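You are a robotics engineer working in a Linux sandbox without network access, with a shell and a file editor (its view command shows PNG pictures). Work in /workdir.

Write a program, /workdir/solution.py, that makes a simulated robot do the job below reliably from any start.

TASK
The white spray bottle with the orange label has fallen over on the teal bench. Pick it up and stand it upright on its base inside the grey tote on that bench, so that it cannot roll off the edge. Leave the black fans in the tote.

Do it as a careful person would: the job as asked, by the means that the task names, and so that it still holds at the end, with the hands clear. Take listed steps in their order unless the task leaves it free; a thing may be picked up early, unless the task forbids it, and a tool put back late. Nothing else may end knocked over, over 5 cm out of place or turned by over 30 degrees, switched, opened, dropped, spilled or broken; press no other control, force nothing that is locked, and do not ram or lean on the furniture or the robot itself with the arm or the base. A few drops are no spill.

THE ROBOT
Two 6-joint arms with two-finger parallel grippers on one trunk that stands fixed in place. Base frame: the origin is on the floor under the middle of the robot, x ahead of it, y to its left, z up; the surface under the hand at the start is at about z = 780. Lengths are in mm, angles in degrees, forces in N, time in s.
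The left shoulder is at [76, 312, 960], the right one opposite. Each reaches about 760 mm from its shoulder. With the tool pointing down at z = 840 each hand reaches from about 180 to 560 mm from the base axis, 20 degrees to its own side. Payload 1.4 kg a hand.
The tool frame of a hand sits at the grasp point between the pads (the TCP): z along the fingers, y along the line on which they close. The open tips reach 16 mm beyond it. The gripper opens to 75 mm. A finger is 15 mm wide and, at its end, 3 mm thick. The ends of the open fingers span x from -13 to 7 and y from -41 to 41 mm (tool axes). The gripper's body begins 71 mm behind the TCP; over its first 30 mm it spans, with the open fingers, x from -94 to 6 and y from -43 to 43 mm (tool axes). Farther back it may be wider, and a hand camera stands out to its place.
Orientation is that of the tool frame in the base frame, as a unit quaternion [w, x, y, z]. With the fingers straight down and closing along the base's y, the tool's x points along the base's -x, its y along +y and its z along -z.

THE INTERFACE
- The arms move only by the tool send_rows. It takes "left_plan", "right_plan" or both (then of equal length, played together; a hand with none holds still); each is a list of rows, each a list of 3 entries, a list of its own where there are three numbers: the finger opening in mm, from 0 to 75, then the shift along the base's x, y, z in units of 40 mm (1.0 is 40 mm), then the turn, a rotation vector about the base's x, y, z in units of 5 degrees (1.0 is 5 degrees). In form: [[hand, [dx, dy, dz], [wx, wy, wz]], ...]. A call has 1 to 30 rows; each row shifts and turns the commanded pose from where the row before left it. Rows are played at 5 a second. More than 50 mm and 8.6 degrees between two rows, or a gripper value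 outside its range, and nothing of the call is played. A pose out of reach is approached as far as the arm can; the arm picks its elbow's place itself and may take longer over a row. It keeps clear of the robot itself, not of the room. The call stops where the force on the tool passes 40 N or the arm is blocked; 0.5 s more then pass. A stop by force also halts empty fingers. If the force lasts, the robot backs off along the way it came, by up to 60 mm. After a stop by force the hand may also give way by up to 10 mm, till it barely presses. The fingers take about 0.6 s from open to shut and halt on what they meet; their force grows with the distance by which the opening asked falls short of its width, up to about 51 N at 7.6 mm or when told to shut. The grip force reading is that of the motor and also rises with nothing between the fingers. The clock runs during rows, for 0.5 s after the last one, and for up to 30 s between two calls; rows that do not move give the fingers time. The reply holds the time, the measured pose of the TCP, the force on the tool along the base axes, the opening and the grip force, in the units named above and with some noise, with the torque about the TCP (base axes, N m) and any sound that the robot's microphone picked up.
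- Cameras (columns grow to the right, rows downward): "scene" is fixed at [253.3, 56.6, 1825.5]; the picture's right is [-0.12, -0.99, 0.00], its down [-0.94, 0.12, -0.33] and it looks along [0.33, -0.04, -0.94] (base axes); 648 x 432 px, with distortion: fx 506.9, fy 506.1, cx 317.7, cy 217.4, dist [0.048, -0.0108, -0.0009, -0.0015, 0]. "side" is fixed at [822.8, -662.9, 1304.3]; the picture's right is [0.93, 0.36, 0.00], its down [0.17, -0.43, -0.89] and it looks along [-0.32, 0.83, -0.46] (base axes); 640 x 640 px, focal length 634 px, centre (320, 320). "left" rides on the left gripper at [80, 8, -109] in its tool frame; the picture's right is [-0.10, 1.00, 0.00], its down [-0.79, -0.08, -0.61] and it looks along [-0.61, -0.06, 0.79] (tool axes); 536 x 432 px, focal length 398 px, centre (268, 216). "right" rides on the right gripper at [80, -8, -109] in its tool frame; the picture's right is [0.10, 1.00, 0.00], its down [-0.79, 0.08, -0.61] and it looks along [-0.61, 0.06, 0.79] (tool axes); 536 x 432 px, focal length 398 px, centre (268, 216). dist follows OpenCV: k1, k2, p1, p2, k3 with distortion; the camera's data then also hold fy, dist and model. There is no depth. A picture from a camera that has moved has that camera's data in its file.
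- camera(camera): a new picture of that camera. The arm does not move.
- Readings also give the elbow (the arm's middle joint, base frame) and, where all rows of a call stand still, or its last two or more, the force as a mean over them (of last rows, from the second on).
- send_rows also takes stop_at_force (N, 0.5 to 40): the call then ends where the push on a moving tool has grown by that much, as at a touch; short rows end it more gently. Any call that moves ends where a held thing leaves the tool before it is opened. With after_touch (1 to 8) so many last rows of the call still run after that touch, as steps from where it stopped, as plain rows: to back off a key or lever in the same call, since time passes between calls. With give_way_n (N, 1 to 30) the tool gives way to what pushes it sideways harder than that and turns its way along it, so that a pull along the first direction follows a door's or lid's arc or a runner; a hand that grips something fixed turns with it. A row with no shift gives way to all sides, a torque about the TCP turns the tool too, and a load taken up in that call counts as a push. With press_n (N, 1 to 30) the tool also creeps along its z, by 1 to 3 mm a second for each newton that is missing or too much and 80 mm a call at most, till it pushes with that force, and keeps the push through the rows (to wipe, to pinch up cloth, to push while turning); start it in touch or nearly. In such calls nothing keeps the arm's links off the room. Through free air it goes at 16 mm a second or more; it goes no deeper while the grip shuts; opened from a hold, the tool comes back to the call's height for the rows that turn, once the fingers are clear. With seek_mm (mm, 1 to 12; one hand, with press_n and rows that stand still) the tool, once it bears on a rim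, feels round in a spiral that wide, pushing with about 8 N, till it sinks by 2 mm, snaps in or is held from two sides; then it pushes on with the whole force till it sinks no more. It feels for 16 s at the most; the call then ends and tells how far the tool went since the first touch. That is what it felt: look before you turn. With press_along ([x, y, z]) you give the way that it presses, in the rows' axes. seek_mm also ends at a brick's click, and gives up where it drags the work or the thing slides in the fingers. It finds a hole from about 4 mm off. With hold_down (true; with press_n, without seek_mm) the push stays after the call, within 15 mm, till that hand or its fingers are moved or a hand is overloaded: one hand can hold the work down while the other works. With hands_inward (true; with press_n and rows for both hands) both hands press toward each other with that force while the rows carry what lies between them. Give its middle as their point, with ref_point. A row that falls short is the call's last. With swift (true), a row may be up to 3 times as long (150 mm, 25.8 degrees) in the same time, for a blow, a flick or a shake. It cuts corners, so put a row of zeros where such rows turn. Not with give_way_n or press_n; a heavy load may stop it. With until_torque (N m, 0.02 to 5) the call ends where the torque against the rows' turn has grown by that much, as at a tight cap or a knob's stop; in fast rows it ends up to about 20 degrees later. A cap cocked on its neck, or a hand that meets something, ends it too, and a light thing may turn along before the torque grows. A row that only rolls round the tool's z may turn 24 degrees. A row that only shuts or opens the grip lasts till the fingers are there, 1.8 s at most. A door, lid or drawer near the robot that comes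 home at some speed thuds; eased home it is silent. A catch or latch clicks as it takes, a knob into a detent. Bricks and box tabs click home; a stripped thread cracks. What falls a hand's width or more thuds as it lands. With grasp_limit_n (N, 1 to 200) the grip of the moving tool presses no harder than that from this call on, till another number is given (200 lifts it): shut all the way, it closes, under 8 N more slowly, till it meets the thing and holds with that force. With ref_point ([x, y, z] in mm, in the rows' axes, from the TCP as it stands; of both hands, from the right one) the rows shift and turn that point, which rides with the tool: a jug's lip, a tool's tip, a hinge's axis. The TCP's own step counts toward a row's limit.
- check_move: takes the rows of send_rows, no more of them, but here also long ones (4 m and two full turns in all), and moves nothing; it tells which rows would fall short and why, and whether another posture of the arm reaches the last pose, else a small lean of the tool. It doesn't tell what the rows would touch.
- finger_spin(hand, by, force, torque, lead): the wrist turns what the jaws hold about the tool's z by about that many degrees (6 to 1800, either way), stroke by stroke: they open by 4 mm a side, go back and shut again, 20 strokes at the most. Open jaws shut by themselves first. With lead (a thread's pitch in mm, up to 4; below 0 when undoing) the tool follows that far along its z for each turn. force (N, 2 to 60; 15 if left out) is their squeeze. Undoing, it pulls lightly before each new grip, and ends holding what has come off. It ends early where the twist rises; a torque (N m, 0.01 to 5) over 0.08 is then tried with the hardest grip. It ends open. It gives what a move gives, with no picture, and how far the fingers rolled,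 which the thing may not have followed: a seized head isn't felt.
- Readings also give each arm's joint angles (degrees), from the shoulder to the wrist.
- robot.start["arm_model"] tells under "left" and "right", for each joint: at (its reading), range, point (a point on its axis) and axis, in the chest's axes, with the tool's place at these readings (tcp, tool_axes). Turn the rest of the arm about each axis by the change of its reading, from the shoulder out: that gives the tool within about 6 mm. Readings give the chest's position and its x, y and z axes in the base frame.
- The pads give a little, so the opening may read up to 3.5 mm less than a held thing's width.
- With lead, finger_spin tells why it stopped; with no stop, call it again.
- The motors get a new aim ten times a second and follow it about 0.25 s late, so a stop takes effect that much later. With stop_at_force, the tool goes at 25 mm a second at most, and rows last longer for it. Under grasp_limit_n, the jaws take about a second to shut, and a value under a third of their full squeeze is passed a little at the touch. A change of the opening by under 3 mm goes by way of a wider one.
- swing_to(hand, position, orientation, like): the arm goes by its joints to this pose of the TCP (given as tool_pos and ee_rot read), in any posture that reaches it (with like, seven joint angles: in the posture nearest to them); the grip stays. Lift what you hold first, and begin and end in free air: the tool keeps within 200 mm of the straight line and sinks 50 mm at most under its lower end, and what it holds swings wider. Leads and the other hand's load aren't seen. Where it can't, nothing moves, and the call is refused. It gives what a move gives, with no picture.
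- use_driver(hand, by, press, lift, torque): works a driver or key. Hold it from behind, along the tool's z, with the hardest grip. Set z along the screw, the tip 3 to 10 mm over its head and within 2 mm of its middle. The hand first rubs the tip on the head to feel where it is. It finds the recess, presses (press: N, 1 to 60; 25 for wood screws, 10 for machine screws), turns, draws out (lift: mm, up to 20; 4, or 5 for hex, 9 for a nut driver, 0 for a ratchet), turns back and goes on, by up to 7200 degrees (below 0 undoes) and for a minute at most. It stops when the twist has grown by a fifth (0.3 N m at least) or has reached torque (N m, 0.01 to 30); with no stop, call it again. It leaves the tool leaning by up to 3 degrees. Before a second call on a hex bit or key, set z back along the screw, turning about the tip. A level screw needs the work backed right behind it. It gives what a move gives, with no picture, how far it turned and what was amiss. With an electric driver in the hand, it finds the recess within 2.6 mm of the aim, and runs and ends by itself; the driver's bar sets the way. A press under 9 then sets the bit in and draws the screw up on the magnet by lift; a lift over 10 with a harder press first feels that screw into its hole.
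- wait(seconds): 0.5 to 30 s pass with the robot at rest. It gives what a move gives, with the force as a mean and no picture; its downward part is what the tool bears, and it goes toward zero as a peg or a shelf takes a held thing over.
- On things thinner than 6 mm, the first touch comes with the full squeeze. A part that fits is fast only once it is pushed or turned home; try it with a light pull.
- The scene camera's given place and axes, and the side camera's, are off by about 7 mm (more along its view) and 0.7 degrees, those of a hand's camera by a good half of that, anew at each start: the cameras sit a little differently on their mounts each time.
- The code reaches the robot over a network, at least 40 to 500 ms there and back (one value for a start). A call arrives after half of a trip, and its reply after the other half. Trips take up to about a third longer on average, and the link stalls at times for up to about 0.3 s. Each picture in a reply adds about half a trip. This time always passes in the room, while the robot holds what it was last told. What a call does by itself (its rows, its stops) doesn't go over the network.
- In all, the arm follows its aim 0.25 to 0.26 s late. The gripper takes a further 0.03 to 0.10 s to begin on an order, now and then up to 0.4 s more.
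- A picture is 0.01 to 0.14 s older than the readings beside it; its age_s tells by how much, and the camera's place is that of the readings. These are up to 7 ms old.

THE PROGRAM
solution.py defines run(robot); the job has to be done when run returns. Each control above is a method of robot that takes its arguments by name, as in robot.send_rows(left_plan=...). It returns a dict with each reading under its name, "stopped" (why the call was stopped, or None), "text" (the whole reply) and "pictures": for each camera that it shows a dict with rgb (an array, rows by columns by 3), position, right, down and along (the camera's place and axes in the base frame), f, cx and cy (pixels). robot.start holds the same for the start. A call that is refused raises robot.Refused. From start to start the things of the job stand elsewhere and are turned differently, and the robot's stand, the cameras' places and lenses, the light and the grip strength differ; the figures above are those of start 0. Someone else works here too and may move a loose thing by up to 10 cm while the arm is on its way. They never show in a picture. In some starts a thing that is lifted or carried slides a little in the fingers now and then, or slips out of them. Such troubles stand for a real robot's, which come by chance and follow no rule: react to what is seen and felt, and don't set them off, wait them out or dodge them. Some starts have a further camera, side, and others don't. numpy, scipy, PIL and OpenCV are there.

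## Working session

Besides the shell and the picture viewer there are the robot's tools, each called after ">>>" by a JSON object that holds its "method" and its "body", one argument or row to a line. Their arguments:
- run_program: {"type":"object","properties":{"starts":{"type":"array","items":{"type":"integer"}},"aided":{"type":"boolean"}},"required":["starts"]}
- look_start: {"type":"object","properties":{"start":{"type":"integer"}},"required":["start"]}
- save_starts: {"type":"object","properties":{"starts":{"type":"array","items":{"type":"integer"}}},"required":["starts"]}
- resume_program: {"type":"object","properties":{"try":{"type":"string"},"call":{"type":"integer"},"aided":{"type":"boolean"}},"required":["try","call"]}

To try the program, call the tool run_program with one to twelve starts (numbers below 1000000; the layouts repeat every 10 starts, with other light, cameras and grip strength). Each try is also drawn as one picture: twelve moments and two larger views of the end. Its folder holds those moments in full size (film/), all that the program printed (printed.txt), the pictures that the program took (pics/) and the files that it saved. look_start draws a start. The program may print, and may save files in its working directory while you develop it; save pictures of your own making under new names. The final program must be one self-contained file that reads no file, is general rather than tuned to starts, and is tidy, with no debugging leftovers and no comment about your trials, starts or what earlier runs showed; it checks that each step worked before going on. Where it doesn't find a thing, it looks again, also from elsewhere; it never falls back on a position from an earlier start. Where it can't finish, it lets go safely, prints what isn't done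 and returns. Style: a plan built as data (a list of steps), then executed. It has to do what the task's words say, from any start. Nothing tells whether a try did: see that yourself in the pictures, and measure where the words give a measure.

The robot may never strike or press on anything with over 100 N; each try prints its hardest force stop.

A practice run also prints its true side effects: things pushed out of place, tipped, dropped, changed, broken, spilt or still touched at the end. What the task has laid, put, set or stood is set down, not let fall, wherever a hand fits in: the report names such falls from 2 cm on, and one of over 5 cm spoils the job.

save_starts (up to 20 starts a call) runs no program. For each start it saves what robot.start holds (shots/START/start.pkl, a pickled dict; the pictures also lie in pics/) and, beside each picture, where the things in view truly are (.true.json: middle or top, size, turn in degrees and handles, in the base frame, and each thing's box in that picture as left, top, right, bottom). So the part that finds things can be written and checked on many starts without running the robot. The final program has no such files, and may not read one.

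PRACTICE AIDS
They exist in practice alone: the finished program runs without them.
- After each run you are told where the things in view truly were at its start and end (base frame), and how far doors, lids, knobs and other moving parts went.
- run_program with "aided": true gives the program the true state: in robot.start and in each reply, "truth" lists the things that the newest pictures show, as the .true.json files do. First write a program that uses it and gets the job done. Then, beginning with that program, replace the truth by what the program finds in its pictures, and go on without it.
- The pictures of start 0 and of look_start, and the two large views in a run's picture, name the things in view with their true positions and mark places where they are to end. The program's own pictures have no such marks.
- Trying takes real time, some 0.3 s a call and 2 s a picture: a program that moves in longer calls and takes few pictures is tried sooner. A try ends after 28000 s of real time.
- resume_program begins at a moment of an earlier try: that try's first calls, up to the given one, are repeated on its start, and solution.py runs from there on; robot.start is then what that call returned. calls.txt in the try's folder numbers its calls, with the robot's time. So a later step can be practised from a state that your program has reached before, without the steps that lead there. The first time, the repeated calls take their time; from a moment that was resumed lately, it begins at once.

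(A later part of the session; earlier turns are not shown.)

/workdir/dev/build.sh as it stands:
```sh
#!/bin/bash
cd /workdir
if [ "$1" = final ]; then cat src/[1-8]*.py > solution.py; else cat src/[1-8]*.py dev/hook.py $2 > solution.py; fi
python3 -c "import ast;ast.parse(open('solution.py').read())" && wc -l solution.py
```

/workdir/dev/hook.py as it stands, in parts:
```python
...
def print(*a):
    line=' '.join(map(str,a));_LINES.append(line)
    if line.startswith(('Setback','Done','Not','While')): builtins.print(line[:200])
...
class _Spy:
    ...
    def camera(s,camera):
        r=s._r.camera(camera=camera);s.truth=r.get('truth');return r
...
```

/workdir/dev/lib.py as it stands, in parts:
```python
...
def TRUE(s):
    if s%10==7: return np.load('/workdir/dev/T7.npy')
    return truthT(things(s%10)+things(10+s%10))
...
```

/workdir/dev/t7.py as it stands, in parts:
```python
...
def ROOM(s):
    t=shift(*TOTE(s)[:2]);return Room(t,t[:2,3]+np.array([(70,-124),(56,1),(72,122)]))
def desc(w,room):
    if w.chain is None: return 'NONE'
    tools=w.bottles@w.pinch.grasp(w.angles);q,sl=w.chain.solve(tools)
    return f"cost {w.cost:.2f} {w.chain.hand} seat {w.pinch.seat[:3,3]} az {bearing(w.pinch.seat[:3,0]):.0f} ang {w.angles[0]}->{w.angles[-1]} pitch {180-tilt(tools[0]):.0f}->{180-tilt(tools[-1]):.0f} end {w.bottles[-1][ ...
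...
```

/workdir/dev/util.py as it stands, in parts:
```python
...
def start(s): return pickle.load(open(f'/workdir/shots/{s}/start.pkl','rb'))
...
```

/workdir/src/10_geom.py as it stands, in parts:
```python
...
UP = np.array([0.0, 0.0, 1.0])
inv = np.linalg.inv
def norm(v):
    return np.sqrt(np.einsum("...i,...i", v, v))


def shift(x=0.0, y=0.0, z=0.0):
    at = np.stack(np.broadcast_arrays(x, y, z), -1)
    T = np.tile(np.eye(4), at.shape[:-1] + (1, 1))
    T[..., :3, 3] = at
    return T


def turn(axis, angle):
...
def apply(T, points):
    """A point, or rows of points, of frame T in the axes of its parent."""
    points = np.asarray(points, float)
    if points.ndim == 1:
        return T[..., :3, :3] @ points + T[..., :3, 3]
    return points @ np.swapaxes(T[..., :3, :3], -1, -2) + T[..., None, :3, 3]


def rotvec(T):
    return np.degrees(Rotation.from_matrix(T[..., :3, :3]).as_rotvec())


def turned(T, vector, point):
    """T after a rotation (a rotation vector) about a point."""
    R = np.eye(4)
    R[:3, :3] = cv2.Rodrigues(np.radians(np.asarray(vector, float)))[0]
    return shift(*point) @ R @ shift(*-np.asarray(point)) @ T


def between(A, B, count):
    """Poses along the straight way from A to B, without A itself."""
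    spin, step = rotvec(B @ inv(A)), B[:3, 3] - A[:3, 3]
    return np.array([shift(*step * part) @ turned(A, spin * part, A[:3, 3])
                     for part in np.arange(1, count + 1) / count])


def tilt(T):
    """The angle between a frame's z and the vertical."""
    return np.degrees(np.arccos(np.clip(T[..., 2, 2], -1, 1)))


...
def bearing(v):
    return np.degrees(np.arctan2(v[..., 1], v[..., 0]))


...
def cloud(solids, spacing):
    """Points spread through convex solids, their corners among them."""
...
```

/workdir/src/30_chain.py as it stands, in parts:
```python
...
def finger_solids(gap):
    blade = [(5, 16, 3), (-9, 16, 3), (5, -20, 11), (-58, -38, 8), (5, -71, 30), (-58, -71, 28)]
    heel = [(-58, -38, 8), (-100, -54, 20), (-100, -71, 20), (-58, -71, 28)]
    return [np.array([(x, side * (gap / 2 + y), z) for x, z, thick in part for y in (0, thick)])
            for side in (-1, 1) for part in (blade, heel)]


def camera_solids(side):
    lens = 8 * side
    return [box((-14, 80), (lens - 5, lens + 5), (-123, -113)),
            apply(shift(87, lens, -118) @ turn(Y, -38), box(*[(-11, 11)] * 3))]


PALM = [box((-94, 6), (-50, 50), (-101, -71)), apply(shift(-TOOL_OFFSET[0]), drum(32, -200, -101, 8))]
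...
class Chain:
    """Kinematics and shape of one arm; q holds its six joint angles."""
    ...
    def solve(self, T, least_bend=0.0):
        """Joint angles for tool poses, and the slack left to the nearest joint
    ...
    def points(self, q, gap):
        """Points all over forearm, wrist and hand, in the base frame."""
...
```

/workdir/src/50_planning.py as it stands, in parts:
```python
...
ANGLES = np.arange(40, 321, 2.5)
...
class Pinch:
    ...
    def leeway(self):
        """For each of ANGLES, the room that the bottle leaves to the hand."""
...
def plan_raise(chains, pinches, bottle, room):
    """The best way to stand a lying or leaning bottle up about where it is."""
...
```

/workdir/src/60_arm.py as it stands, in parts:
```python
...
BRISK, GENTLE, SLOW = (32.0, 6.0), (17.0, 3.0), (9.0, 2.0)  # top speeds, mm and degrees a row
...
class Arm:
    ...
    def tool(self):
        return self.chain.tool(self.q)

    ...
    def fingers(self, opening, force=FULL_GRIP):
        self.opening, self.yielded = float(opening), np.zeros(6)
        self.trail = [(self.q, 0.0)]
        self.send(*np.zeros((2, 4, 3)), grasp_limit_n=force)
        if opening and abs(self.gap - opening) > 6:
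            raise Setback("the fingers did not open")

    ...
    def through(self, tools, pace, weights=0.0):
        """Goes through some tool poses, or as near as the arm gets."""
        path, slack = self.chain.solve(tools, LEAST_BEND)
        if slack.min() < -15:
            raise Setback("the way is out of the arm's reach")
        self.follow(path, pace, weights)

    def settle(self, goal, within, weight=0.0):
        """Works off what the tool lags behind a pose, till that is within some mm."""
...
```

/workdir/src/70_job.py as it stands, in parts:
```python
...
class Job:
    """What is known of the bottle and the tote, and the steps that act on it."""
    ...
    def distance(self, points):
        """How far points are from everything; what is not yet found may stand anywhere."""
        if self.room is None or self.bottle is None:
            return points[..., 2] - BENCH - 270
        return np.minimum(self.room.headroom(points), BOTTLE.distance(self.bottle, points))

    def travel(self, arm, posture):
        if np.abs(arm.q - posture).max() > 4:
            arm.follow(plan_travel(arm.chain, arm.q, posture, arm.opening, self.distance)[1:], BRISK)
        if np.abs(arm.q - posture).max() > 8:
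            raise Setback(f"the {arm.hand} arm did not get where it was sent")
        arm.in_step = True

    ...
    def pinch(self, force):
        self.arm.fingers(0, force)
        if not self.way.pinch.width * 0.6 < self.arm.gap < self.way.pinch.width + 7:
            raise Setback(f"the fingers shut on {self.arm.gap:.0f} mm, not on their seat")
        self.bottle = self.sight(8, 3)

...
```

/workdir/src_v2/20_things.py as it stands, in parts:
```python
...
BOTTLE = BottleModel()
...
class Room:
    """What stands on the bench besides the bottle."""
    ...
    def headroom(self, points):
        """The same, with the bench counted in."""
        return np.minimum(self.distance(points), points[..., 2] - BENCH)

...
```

```bash
cd /workdir; cat dev/lib.py dev/t7.py dev/t11.py; ls shots/7 shots/7/pics; cat shots/7/pics/*scene*.true.json
```

```text
import sys,glob,time,os
sys.path.insert(0,'/workdir/dev')
from util import *
for f in sorted(glob.glob('/workdir/src/[1-8]*.py')): exec(compile(open(f).read(),f,'exec'))
def qof(st,h): return np.delete(st['arm_model'][h]['at'],2)
def blockers(st): return [s for h in SIDES for s in Chain(h,st).solids(qof(st,h),75)]
def TRUE(s):
    if s%10==7: return np.load('/workdir/dev/T7.npy')
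    return truthT(things(s%10)+things(10+s%10))
def TOTE(s): return np.array([t for t in things(s%10) if 'top' in t][0]['top'])
def overlay(V,T,size=380):
    im=V.rgb.astype('u1');P,n,kind,_=outline(V,T);p=V.project(P);al=V.project(apply(T,BOTTLE.corners))
    lo=np.maximum(al.min(0)-8,0);hi=np.minimum(al.max(0)+8,im.shape[1::-1]);k=size/max(hi-lo);c=(lo+hi)/2
    A=np.array([[k,0,size/2-k*c[0]],[0,k,size/2-k*c[1]]]);im=cv2.warpAffine(im,A,(size,size),flags=cv2.INTER_CUBIC)
    for q,kk in zip(p@A[:,:2].T+A[:,2],kind): cv2.circle(im,(int(round(q[0])),int(round(q[1]))),1,(255,0,0) if kk==WHITE else (0,0,255),-1)
    return im
ALL=sorted([int(os.path.basename(d)) for d in glob.glob('/workdir/shots/*')],key=lambda s:(s%10,s))
from lib import *
np.set_printoptions(suppress=True,linewidth=200,precision=2)
def ROOM(s):
    t=shift(*TOTE(s)[:2]);return Room(t,t[:2,3]+np.array([(70,-124),(56,1),(72,122)]))
def desc(w,room):
    if w.chain is None: return 'NONE'
    tools=w.bottles@w.pinch.grasp(w.angles);q,sl=w.chain.solve(tools)
    return f"cost {w.cost:.2f} {w.chain.hand} seat {w.pinch.seat[:3,3]} az {bearing(w.pinch.seat[:3,0]):.0f} ang {w.angles[0]}->{w.angles[-1]} pitch {180-tilt(tools[0]):.0f}->{180-tilt(tools[-1]):.0f} end {w.bottles[-1][:3,3].round()} yaw {bearing(w.bottles[-1][:3,0]):.0f} top {w.bottles[:,2,3].max():.0f} gap {room.gap_to(w.bottles[-1]):.0f} slack {sl.min():.0f} lee {arm_leeway(w.chain,tools,w.pinch.width,room).min():.0f} load {load_leeway(w.chain,w.bottles,w.pinch.grasp(w.angles[0])).round() if len(w.bottles)<8 else 0} lean {tilt(w.bottles[-2]):.0f} q5 {q[:,4].round() if len(q)<8 else q[[0,-1],4].round()}"
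P=all_pinches()
if __name__=='__main__':
  for s in range(8):
    st=start(s);chains=[Chain(h,st) for h in SIDES];room=ROOM(s);B=TRUE(s);t=time.time()
    if tilt(B)>10:
        w=plan_raise(chains,P,B,room);print(s,'raise',desc(w,room),round(time.time()-t,1));t=time.time()
        if w.chain is None: continue
        print('   ',w.angles)
        B=w.bottles[-1]
    w=plan_transfer(chains,P,B,*tote_spots(room),room);print(s,'carry',desc(w,room),round(time.time()-t,1))
from t7 import *
np.set_printoptions(suppress=True,linewidth=220,precision=0)
c=Chain('left',start(7));room=ROOM(7);B0=TRUE(7)
print(B0[:3,3],BOTTLE.lowest(B0))
cam=cloud(camera_solids(1),5);palm=cloud(PALM[:1],10)
for s in (0,20,35):
    B=shift(-s)@turned(B0,[0,s/10,0],B0[:3,3])
    for z,depth in ((145,8),(152,8),(158,8),(165,8),(172,8),(182,8),(192,8)):
        p=Pinch(shift(z=z)@turn(Z,90),50,75,(0,0,depth),28,0);out=[]
        for a in (42,46,50,54,58,62):
            T=B@p.grasp(a);sl=c.solve(T)[1]
            out.append(f"{a}: sl{sl:4.0f} belly{BOTTLE.distance(B,apply(T,cam)).min():4.0f} wall{room.distance(apply(T,cam)).min():3.0f}")
        print(s,z,' | '.join(out))
shots/7:
pics
start.pkl

shots/7/pics:
000_left.json
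000_left.png
000_left.true.json
000_right.json
000_right.png
000_right.true.json
000_scene.json
000_scene.png
000_scene.true.json
000_side.json
000_side.png
000_side.true.json
{"time_s": 0.0, "things": [{"name": "spray bottle", "centre": [754.0, 185.0, 868.0], "size": [111.0, 58.0, 270.0], "yaw": -85.0, "tilt": 64, "foot_top_z": [779.0, 956.0], "box": [246, 76, 306, 199]}, {"name": "grey fan tote 3", "top": [708.0, 50.0, 784.0], "size": [268.0, 368.0], "yaw": 0.0}, {"name": "spare fan", "centre": [765.0, 51.0, 793.0], "size": [94.0, 94.0, 18.0], "yaw": 46.0, "tilt": 0, "foot_top_z": [784.0, 802.0], "box": [314, 146, 353, 184]}]}
```

View /workdir/runs/018_start7/pics/000_side.png

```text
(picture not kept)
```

View /workdir/runs/018_start7/pics/000_scene.png

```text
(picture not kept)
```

```bash
cd /workdir; cat > dev/t12.py <<'E'
from t7 import *
np.set_printoptions(suppress=True,linewidth=220,precision=0)
c=Chain('left',start(7));room=ROOM(7);B0=TRUE(7)
body=np.vstack([cloud(camera_solids(1),6),cloud(PALM[:1],12)]);fing=cloud(finger_solids(75),6)
for z in (140,146,152,158,165,172,182,192):
    res=[]
    for az in range(30,151,10):
        for yaw in (-16,-8,0,8,16):
            A=np.arange(30,80,2.)
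            G=shift(z=z)@turn(Z,az)@turn(X,yaw)@turn(Y,A)@shift(z=-10)
            T=B0@G;sl=c.solve(T)[1]
            cl=BOTTLE.distance(np.eye(4),apply(G,body)).min(-1);fi=BOTTLE.distance(np.eye(4),apply(G,fing)).min(-1)
            w=room.distance(apply(T,np.vstack([body,fing]))).min(-1)
            sc=np.where(fi>0,np.minimum(np.minimum(sl,2*cl+4),w*2),-99);i=sc.argmax()
            res.append((sc[i],az,yaw,A[i],sl[i],cl[i],fi[i],w[i]))
    res.sort(reverse=True)
    print(z,[np.array(r).round().astype(int).tolist() for r in res[:3]],'square',[np.array(r).round().astype(int).tolist() for r in res if r[2]==0][:1])
E
python3 dev/t12.py; cat runs/014_start7/dev.txt | cut -c1-220 | head -40; cat runs/016_start7/printed.txt | cut -c1-200 | head -30
```

```text
140 [[-15, 30, 8, 66, -13, 18, 8, -7], [-15, 30, 16, 64, -9, 18, 5, -8], [-15, 40, 16, 44, 36, -5, 2, -8]] square [[-16, 30, 0, 60, 5, 3, 3, -8]]
146 [[-5, 90, 0, 58, 0, 20, 2, -3], [-12, 120, -8, 42, 0, -8, 2, 14], [-15, 60, 0, 60, 12, 13, 2, -8]] square [[-5, 90, 0, 58, 0, 20, 2, -3]]
152 [[2, 100, 0, 52, 2, 4, 3, 5], [-4, 100, -8, 52, -4, 4, 2, 10], [-5, 110, 0, 50, -5, -4, 2, 10]] square [[2, 100, 0, 52, 2, 4, 3, 5]]
158 [[0, 90, -8, 52, 3, 6, 2, 0], [0, 100, 0, 50, 3, -2, 4, 4], [-4, 100, -8, 50, -3, -4, 3, 9]] square [[0, 100, 0, 50, 3, -2, 4, 4]]
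165 [[0, 100, 8, 50, 0, 4, 3, 1], [0, 90, -8, 50, 2, 2, 4, 0], [-3, 100, 0, 50, -3, -2, 7, 5]] square [[-3, 100, 0, 50, -3, -2, 7, 5]]
172 [[2, 100, 16, 48, 2, 4, 2, 4], [-2, 80, -16, 48, 4, -2, 2, -1], [-4, 90, -8, 50, -4, 2, 7, 1]] square [[-4, 90, 0, 50, 1, 2, 12, -2]]
182 [[-1, 90, 16, 48, 1, -2, 4, 0], [-1, 100, 16, 46, -1, -2, 4, 3], [-5, 110, 16, 42, 0, -4, 2, 7]] square [[-8, 90, 0, 50, -8, 2, 10, -1]]
192 [[-8, 90, 8, 48, -8, -6, 2, 1], [-9, 110, 16, 42, -9, -4, 2, 6], [-10, 80, -8, 48, -8, -6, 4, -5]] square [[-17, 40, 0, 54, -17, -9, 4, -8]]
   look True scene tote (array([724.,  75.]), -0.6, [[782.0, 74.0], [787.0, -53.0], [795.0, 193.0]]) bottle [654. 198. 807.] up [50.  4. 27.] yaw -85 | mid err [18. 26.  4.] 23s
     move l t=17.7 n=1 w=0.0 at [ 310.  474. 1150.] err [ 0.7 -0.6  2.2] [ 0.4 -0.6  0.1] dq [ 0.3 -0.4  0.1 -0.5  0.2  0.3] gap 75.0
     move r t=22.5 n=1 w=0.0 at [ 309. -474. 1150.] err [-0.4  1.2  2. ] [-0.  -0.1 -0. ] dq [ 0.2 -0.  -0.5  0.4  0.1  0.2] gap 75.1
   look True scene tote (array([724.,  76.]), -0.7, [[782.0, 74.0], [787.0, -52.0], [796.0, 194.0]]) bottle [654. 198. 807.] up [50.  4. 27.] yaw -85 | mid err [18. 26.  4.] 23s
   way 6.21 left seat [  0.   0. 158.] az 90 ang 50.0->107.5 end [641. 197. 784.] up [-0. -0. 57.] yaw -85 top 807 lean 4 3s
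Step: go near the bottle
     fingers (70,) gap 70.0 force 0.1 at [ 310.  475. 1152.]
     move l t=47.7 n=1 w=0.0 at [ 658.  196. 1000.] err [ 2.4 -2.   3.8] [-0.1 -0.9  0.2] dq [ 0.2  0.  -0.3 -0.6  0.4  0.2] gap 70.0
Step: check that nothing has moved
Step: close in on the bottle
     sight a=0.84 moved [-23.  -21.2 -13.2] [-1.1  4.1  0.2] tcp_b [ -15.8 -164.2  111.1] z_b [-0.4 51.  26.1] | err head [ -3.   3. -12.] base [-8.  7. -3.] rot [ 1.7  2.4 -0.2] true tilt 63.3
     move l t=52.9 n=3 w=0.0 at [763. 189. 940.] err [ 2.9 -0.3  3.3] [-0.  -0.4  0.4] dq [ 0.1  1.  -2.5  1.1  0.5  0.2] gap 70.0
     sight a=0.95 moved [ 3.9 -2.6 -2.6] [-0.4 -0.7  0.9] tcp_b [ -2.4 -61.8 155.7] z_b [ 0.3 44.1 36.6] | err head [19.  5. 12.] base [24.  7.  3.] rot [ 2.4 -2.3  0.6] true tilt 63.3
     move l t=55.8 n=3 w=0.0 at [786. 186. 898.] err [ 3.3 -1.8 10.7] [-0.2 -1.6 -0.1] dq [ 0.1 -0.1 -0.9 -0.6  0.1 -0.1] gap 69.9
     sight a=0.59 moved [-9.4  1.1 -5.6] [-0.6 -0.9 -1. ] tcp_b [  3.1 -15.5 168.8] z_b [-1.  43.4 37.4] | err head [7. 2. 5.] base [12. 11. -6.] rot [ 2.1 -2.6 -1.2] true tilt 63.3
     move l t=58.4 n=1 w=0.0 at [779. 185. 892.] err [ 5.  -7.1 13.2] [-0.7 -3.1 -0.9] dq [ 0.4 -0.7  0.9 -3.5 -0.5 -0.1] gap 69.9
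     move l t=60.2 n=1 w=0.0 at [777. 185. 888.] err [ 3.1 -7.   9. ] [-0.6 -1.  -1.1] dq [ 0.3  0.2 -1.7  0.3 -0.8  0. ] gap 69.7
     sight a=0.49 moved [-2.5 -2.7 -0. ] [0.5 0.6 0.8] tcp_b [  4.5 -11.7 161.6] z_b [ 2.2 42.8 38. ] | err head [ 3.  5. -1.] base [ 6.  8. -6.] rot [ 3.1 -1.   0.9] true tilt 63.3
     move l t=62.5 n=1 w=0.0 at [777. 183. 889.] err [ 3.8 -3.4  8.2] [-0.8 -1.5 -0.8] dq [-0.  -0.  -0.6 -0.9 -1.   0.1] gap 69.7
     move l t=64.0 n=1 w=0.0 at [774. 184. 886.] err [ 1.2 -2.5  4.6] [-0.2 -0.1 -0.1] dq [ 0.2  0.4 -1.8  1.3  0.   0.2] gap 69.7
     sight a=0.49 moved [-5.1 -1.5 -1.8] [ 0.5  0.3 -0. ] tcp_b [  1.4  -8.8 161.3] z_b [ 0.3 43.7 37.1] | err head [-0.  0.  3.] base [ 4.  7. -7.] rot [ 3.2 -2.2 -0.2] true tilt 64.1
     move l t=66.3 n=1 w=0.0 at [771. 183. 884.] err [ 2.5 -0.4  4. ] [-0.2 -1.   0.5] dq [ 0.1  0.2 -0.5 -0.7  0.5  0.2] gap 69.7
     move l t=67.6 n=1 w=0.0 at [770. 183. 884.] err [ 1.6 -0.4  3.7] [-0.1 -0.9  0.3] dq [ 0.1 -0.1  0.  -0.8  0.4  0. ] gap 69.6
Setback: the pads do not get to their seat
     fingers (70,) gap 69.6 force 0.1 at [770. 183. 884.]
     move l t=73.5 n=8 w=0.0 at [699. 195. 990.] err [-17.3  16.5 -49.1] [2.  8.  1.9] dq [-0.8 -0.1  5.1  3.3  1.   0.5] gap 70.3
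     move l t=81.4 n=1 w=0.0 at [ 303.  476. 1146.] err [-6.6  1.3 -1.8] [-0.2  1.   0.2] dq [-0.9 -0.2  0.2  1.  -0.2 -0.8] gap 70.3
   look True scene tote (array([719.,  77.]), 0.1, [[777.0, 76.0], [783.0, -50.0], [789.0, 193.0]]) bottle [620. 199. 808.] up [51.  4. 25.] yaw -85 | mid err [18. 26.  5.] 14s
   way 4.57 left seat [  0.   0. 172.] az 90 ang 55.0->105.0 end [640. 200. 784.] up [ 0.  0. 57.] yaw -85 top 808 lean 4 1s
Step: go near the bottle
     fingers (60,) gap 60.1 force 0.0 at [ 302.  476. 1146.]
     move l t=104.6 n=1 w=0.0 at [ 656.  198. 1004.] err [ 2.3 -0.5  0.7] [-0.1 -0.4 -0. ] dq [-0.   0.6 -1.   0.  -0.  -0. ] gap 60.1
Step: check that nothing has moved
Step: close in on the bottle
     sight a=0.91 moved [ -1.  -22.5   3.5] [-0.   0.8 -1.2] tcp_b [ -19.3 -155.4  116.5] z_b [-0.7 53.7 20. ] | err head [16.  0. 12.] base [18.  9.  5.] rot [ 2.4 -1.5 -1.3] true tilt 66.5
     move l t=109.8 n=3 w=0.0 at [751. 188. 949.] err [ 3.6 -1.2 10.2] [-0.3 -1.2  0.3] dq [ 0.1  1.7 -4.8  2.   0.3  0.2] gap 60.1
     sight a=0.95 moved [ 0.5 -2.4 -4.4] [-0.3 -0.4  1. ] tcp_b [ -1.5 -68.4 176.1] z_b [ 0.7 46.4 33.6] | err head [19.  5. 12.] base [24.  5.  1.] rot [ 2.1 -2.6  0.9] true tilt 66.5
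     move l t=112.8 n=3 w=0.0 at [760. 186. 879.] err [ 0.6 -3.6 -7.5] [-0.4  0.2 -0.5] dq [ 0.1  1.  -0.3 -0.5 -0.5  0.2] gap 60.2
     sight a=0.78 moved [-2.3 -3.  -0.5] [ 0.1  0.1 -0.5] tcp_b [ -1.9  -1.8 157.1] z_b [ 0.2 47.  32.8] | err head [16. -2. 10.] base [20.  5.  1.] rot [ 2.5 -2.2 -0.7] true tilt 66.6
     move l t=115.0 n=1 w=0.0 at [760. 184. 880.] err [ 0.6 -2.9 -6.5] [-0.5 -0.3 -0.5] dq [ 0.1 -0.1  1.9 -2.1 -0.6  0.1] gap 60.2cat: runs/016_start7/printed.txt: No such file or directory
```

```bash
cd /workdir; cat > dev/t13.py <<'E'
from t7 import *
np.set_printoptions(suppress=True,linewidth=220,precision=0)
c=Chain('left',start(7));room=ROOM(7);B0=TRUE(7)
def dragged(tote,place,step,n=10):
    for _ in range(n):
        r=(tote[:3,:3]@place)[:2];v=np.array(step)/n
        w=(r[0]*v[1]-r[1]*v[0])/(135**2+r@r)
        tote=shift(*v)@turned(tote,UP*np.degrees(w),apply(tote,place))
    return tote
for d in (0,45,70,90,110,130):
    t=dragged(room.tote,np.array([-58,192,0.]),(-d,0));M=t@inv(room.tote)
    fans=apply(M,np.column_stack([room.fans,[0]*3]))[:,:2];r=Room(t,fans);B=M@B0
    t0=time.time();w=plan_raise([c],P,B,r)
    print(d,'tote',(t-room.tote)[:2,3],round(bearing(t[:3,0])),'fans',norm(fans-room.fans),desc(w,r),round(time.time()-t0))
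    if w.chain: print('    bottle leeway',w.pinch.leeway[np.searchsorted(ANGLES,w.angles[0])],w.angles)
E
python3 dev/t13.py
```

```text
0 tote [0. 0.] 0 fans [0. 0. 0.] cost 5.34 left seat [  0.   0. 158.] az 90 ang 52.5->107.5 pitch 64->72 end [619. 168. 784.] yaw -86 top 809 gap 14 slack 5 lee 1 load 0 lean 4 q5 [105. 113.] 3
    bottle leeway 6.0 [ 52.  58.  62.  70.  75.  82.  88.  92.  98. 102. 105. 108. 108. 108. 108. 108.]
45 tote [-18.  10.] 8 fans [22. 26. 41.] cost 3.80 left seat [  0.   0. 172.] az 90 ang 57.5->105.0 pitch 59->75 end [585. 164. 784.] yaw -77 top 809 gap 14 slack 10 lee 14 load 0 lean 4 q5 [111. 126.] 1
    bottle leeway 14.0 [ 58.  62.  65.  70.  78.  85.  88.  92.  98. 100. 102. 102. 102. 102. 102. 105.]
70 tote [-29.  17.] 13 fans [36. 43. 65.] cost 3.09 left seat [  0.   0. 182.] az 90 ang 57.5->100.0 pitch 59->80 end [566. 163. 784.] yaw -73 top 809 gap 14 slack 20 lee 19 load 0 lean 4 q5 [114. 134.] 1
    bottle leeway 16.0 [ 58.  62.  65.  70.  78.  82.  88.  92.  98. 100. 100. 100. 100. 100. 100. 100.]
90 tote [-39.  24.] 16 fans [48. 57. 85.] cost 3.00 left seat [  0.   0. 182.] az 90 ang 60.0->102.5 pitch 56->77 end [551. 162. 784.] yaw -70 top 809 gap 14 slack 27 lee 19 load 0 lean 4 q5 [116. 138.] 1
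    bottle leeway 17.797959327697754 [ 60.  65.  70.  75.  80.  85.  90.  95.  98. 100. 100. 100. 100. 100. 100. 102.]
110 tote [-50.  30.] 19 fans [ 62.  72. 105.] cost 3.02 left seat [  0.   0. 182.] az 90 ang 65.0->107.5 pitch 51->72 end [535. 161. 784.] yaw -66 top 809 gap 14 slack 25 lee 20 load 0 lean 4 q5 [116. 141.] 1
    bottle leeway 18.0 [ 65.  70.  75.  78.  82.  88.  92.  95.  98. 100. 100. 100. 100. 100. 100. 108.]
130 tote [-61.  37.] 23 fans [ 76.  88. 126.] cost 3.05 left seat [  0.   0. 182.] az 90 ang 67.5->107.5 pitch 49->72 end [520. 161. 784.] yaw -63 top 809 gap 14 slack 32 lee 20 load 0 lean 4 q5 [117. 145.] 1
    bottle leeway 18.0 [ 68.  72.  78.  82.  85.  88.  92.  95.  98. 100. 100. 100. 100. 100. 100. 108.]
```

```bash
cd /workdir; cat > dev/x_hook.py <<'E'

def run(robot):
    r=_Spy(robot);job=Job(r);a=job.arms['left']
    def tote():
        r.camera('scene');return [(t['name'][:6],t.get('top',t.get('centre')),t['yaw']) for t in r.truth if 'yaw' in t]
    def P(*x): builtins.print(*x)
    try:
        job.room=Room(shift(708,50),np.zeros((0,2)));job.bottle=shift(1500,0,0)
        def T(x,z,p=90,y=80): return shift(x,y,z)@turn(Y,90+p)
        job.travel(a,a.chain.solve(T(610,960))[0])
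        a.through(np.array([T(610,920),T(610,868)]),GENTLE)
        for x in (575,550,525,500,475,450):
            try: a.through(between(a.tool,T(x,868),4) if 0 else T(x,868)[None],SLOW)
            except Setback as e: P('setback',e)
            P(x,a.tool[:3,3].round(),'pitch',round(tilt(a.tool)-90),'lag',a.lag(),a.readings['left_wrist_force'],tote())
        a.through(np.array([shift(25)@a.tool]),SLOW)
        a.through(np.array([shift(0,0,90)@a.tool]),GENTLE)
        P(tote())
    finally: open('dev.txt','w').write('\n'.join(_LINES)+'\n')
E
dev/build.sh dev dev/x_hook.py
```

```text
1623 solution.py
```

>>> {"method": "run_program", "body": {
  "starts": [7],
  "aided": true
}}

```text
start 7: the program crashed; ended at 4 s after 1 calls; force stops 0; side effects: side tote is still touched; picture: runs/019_start7/film.png
truly, at the start (base frame, mm): spray bottle middle [754.0, 185.0, 868.0], turned -85.0 degrees; grey fan tote 3 top [708.0, 50.0, 784.0], turned 0.0 degrees; spare fan middle [765.0, 51.0, 793.0], turned 46.0 degrees
truly, at the end (base frame, mm): spray bottle middle [754.0, 185.0, 868.0], turned -85.0 degrees; grey fan tote 3 top [708.0, 50.0, 784.0], turned 0.0 degrees; spare fan middle [765.0, 51.0, 793.0], turned 46.0 degrees; grey fan tote 3 middle [708.0, 50.0, 840.0], turned 90.0 degrees; spare fan middle [779.0, 171.0, 793.0], turned 96.0 degrees; spare fan middle [780.0, -75.0, 793.0], turned 26.0 degrees; spray bottle trigger middle [832.0, 230.0, 906.0], turned to -0.0 degrees (shut 0.0, open 20.0)
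truly, parts that move: spray bottle trigger turns from 0 (shut) to 20 (open) degrees: -0 at the start, -0 to -0 on the way, -0 at the end
Traceback (most recent call last):
  File "solution.py", line 1614, in run
    job.travel(a,a.chain.solve(T(610,960))[0])
    ~~~~~~~~~~^^^^^^^^^^^^^^^^^^^^^^^^^^^^^^^^
  File "solution.py", line 1278, in travel
    raise Setback(f"the {arm.hand} arm did not get where it was sent")
<run_path>.Setback: the left arm did not get where it was sent
```

```bash
cd /workdir; cat runs/019_start7/dev.txt runs/019_start7/calls.txt | cut -c1-400; cd dev; python3 -c "
from t7 import *
c=Chain('left',start(7))
for x,z,p in ((610,960,90),(610,868,90),(600,868,80),(600,960,70),(600,868,70),(600,868,60)):
    print(x,z,p,c.solve(shift(x,80,z)@turn(Y,90+p)))
"
```

```text
     move l t=3.7 n=1 w=0.0 at [490. 124. 856.] err [  4.5  -2.  -51.6] [ 0.8  2.4 -0.1] dq [ 0.   1.2 10.3 -8.9 -0.1 -0.1] gap 75.0
1 3.7 s send_rows
610 960 90 (array([20.32, 68.61, 13.76, 97.63, 90.  , 20.32]), np.float64(-142.6065731048925))
610 868 90 (array([20.32, 76.41, 13.76, 89.83, 90.  , 20.32]), np.float64(-114.89463882453333))
600 868 80 (array([21.64, 74.89, 13.76, 82.04, 93.67, 21.34]), np.float64(-68.52985669363))
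600 960 70 (array([22.75, 65.31, 13.76, 82.37, 97.6 , 21.51]), np.float64(-61.80053817724968))
600 868 70 (array([22.75, 74.12, 13.76, 73.57, 97.6 , 21.51]), np.float64(-29.808237209770027))
600 868 60 (array([ 23.96,  63.23,  35.86,  53.09, 101.72,  21.05]), np.float64(9.5711060728608))
```

```bash
cd /workdir; cat > dev/x_hook.py <<'E'

def slid(tote,place,step,n=10):
    for _ in range(n):
        r=(tote[:3,:3]@place)[:2];v=np.array(step)/n
        w=(r[0]*v[1]-r[1]*v[0])/(135**2+r@r)
        tote=shift(*v)@turned(tote,UP*np.degrees(w),apply(tote,place))
    return tote
def run(robot):
    r=_Spy(robot);job=Job(r);a=job.arms['left']
    def tote():
        r.camera('scene');return [(t['name'][:6],t.get('top',t.get('centre')),t['yaw']) for t in r.truth if 'yaw' in t]
    def P(*x): builtins.print(*x)
    try:
        job.room=Room(shift(708,50),np.zeros((0,2)));job.bottle=shift(1500,0,0)
        place=np.array([-58,192,884.]);H=shift(*place)@turn(Y,120);t0=job.room.tote
        job.travel(a,a.chain.solve(shift(-20,0,80)@t0@H)[0])
        a.through(np.array([shift(0,0,40)@t0@H,t0@H]),GENTLE);a.settle(t0@H,2)
        a.robot.camera('side')
        a.fingers(0);P('gap',a.gap,tote())
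        for d in (25,50,75,100):
            G=slid(t0,place,(-d,0))@H
            try: a.through(G[None],SLOW)
            except Setback as e: P('setback',e)
            P(d,a.tool[:3,3].round(),G[:3,3].round(),rotvec(a.tool@inv(G)),'lag',a.lag(),a.readings['left_wrist_force'],a.gap,tote())
        a.robot.camera('side')
        a.fingers(75)
        a.through(np.array([shift(-10,0,90)@a.tool]),GENTLE)
        P(tote())
    finally: open('dev.txt','w').write('\n'.join(_LINES)+'\n')
E
dev/build.sh dev dev/x_hook.py; cd dev; python3 -c "
from t7 import *
c=Chain('left',start(7));room=ROOM(7)
for dz in (80,40,0):
    T=shift(708-58,242,884+dz)@turn(Y,120);q,s=c.solve(T);print(q,s,[ (room.headroom(c.points(q,g)).min().round(),BOTTLE.distance(TRUE(7),c.points(q,g)).min().round()) for g in (75,60)])
"
```

```text
1633 solution.py
[ 7.06 32.67 84.81  2.71 96.11  3.55] 71.04570769390646 [(np.float64(56.0), np.float64(69.0)), (np.float64(56.0), np.float64(70.0))]
[ 7.06 35.41 89.92 -5.14 96.11  3.55] 76.15551472713926 [(np.float64(32.0), np.float64(52.0)), (np.float64(25.0), np.float64(53.0))]
[  7.06  39.2   93.52 -12.53  96.11   3.55] 75.46894898204062 [(np.float64(18.0), np.float64(17.0)), (np.float64(18.0), np.float64(18.0))]
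```

>>> {"method": "run_program", "body": {
  "starts": [7],
  "aided": true
}}

```text
start 7: the program ran to its end; ended at 31 s after 18 calls; force stops 0; side effects: side tote was pushed out of place; picture: runs/020_start7/film.png
truly, at the start (base frame, mm): spray bottle middle [754.0, 185.0, 868.0], turned -85.0 degrees; grey fan tote 3 top [708.0, 50.0, 784.0], turned 0.0 degrees; spare fan middle [765.0, 51.0, 793.0], turned 46.0 degrees
truly, at the end (base frame, mm): spray bottle middle [671.0, 198.0, 868.0], turned -74.0 degrees; grey fan tote 3 top [654.0, 56.0, 784.0], turned 13.0 degrees; spare fan middle [711.0, 69.0, 793.0], turned 58.0 degrees; spray bottle trigger middle [738.0, 257.0, 908.0], turned to -0.0 degrees (shut 0.0, open 20.0); spare fan middle [701.0, 190.0, 793.0], turned 108.0 degrees; grey fan tote 3 middle [654.0, 56.0, 840.0], turned 103.0 degrees; spare fan middle [753.0, -53.0, 793.0], turned 39.0 degrees
truly, parts that move: spray bottle trigger turns from 0 (shut) to 20 (open) degrees: -0 at the start, -0 to -0 on the way, -0 at the end
gap 11.9 [('spray ', [754.0, 185.0, 868.0], -85.0), ('grey f', [708.0, 50.0, 784.0], 0.0), ('spare ', [765.0, 51.0, 793.0], 46.0), ('spare ', [779.0, 171.0, 793.0], 96.0), ('grey f', [708.0, 50.0, 840.0], 90.0), ('spare ', [780.0, -75.0, 793.0], 26.0), ('cylind', [778.0, 600.0, 794.0], 0.0)]
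25 [633. 241. 884.] [625. 242. 884.] [ 1.4 -1.3 -1.9] lag [-0.4  1.8 -1.4 -1.2 -0.6] [11.4, 0.8, -4.5] 11.8 [('spray ', [741.0, 188.0, 868.0], -83.0), ('grey f', [699.0, 52.0, 784.0], 2.0), ('spare ', [756.0, 54.0, 793.0], 48.0), ('spare ', [766.0, 175.0, 793.0], 98.0), ('grey f', [699.0, 52.0, 840.0], 92.0), ('spare ', [775.0, -72.0, 793.0], 28.0), ('cylind', [778.0, 600.0, 794.0], 0.0)]
50 [600. 238. 884.] [600. 242. 884.] [ 1.5 -0.3 -1.8] lag [ 0.1  1.5 -0.9 -2.2 -1.1] [11.2, -1.3, -4.3] 11.8 [('spray ', [713.0, 191.0, 868.0], -79.0), ('grey f', [681.0, 52.0, 784.0], 6.0), ('spare ', [738.0, 59.0, 793.0], 52.0), ('spare ', [740.0, 180.0, 793.0], 102.0), ('grey f', [681.0, 52.0, 840.0], 96.0), ('spare ', [767.0, -66.0, 793.0], 33.0), ('cylind', [778.0, 600.0, 794.0], 0.0)]
75 [574. 237. 884.] [575. 242. 884.] [ 1.5  0.1 -2.6] lag [ 0.   1.4 -1.  -2.2 -2.1] [11.9, -2.4, -3.2] 11.9 [('spray ', [691.0, 195.0, 868.0], -76.0), ('grey f', [667.0, 54.0, 784.0], 10.0), ('spare ', [724.0, 64.0, 793.0], 55.0), ('spare ', [720.0, 185.0, 793.0], 105.0), ('grey f', [667.0, 54.0, 840.0], 100.0), ('spare ', [759.0, -60.0, 793.0], 36.0), ('cylind', [778.0, 600.0, 794.0], 0.0)]
100 [551. 233. 884.] [550. 242. 884.] [ 1.5  0.2 -3.4] lag [ 0.4  1.5 -1.2 -2.4 -2.5] [12.3, -2.4, -5.0] 11.9 [('spray ', [671.0, 198.0, 868.0], -73.0), ('grey f', [654.0, 56.0, 784.0], 13.0), ('spare ', [711.0, 69.0, 793.0], 58.0), ('spare ', [702.0, 190.0, 793.0], 108.0), ('grey f', [654.0, 56.0, 840.0], 103.0), ('spare ', [753.0, -53.0, 793.0], 39.0), ('cylind', [778.0, 600.0, 794.0], 0.0)]
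[('spray ', [671.0, 198.0, 868.0], -74.0), ('grey f', [654.0, 56.0, 784.0], 13.0), ('spare ', [711.0, 69.0, 793.0], 58.0), ('spare ', [701.0, 190.0, 793.0], 108.0), ('grey f', [654.0, 56.0, 840.0], 103.0), ('spare ', [753.0, -53.0, 793.0], 39.0)]
```

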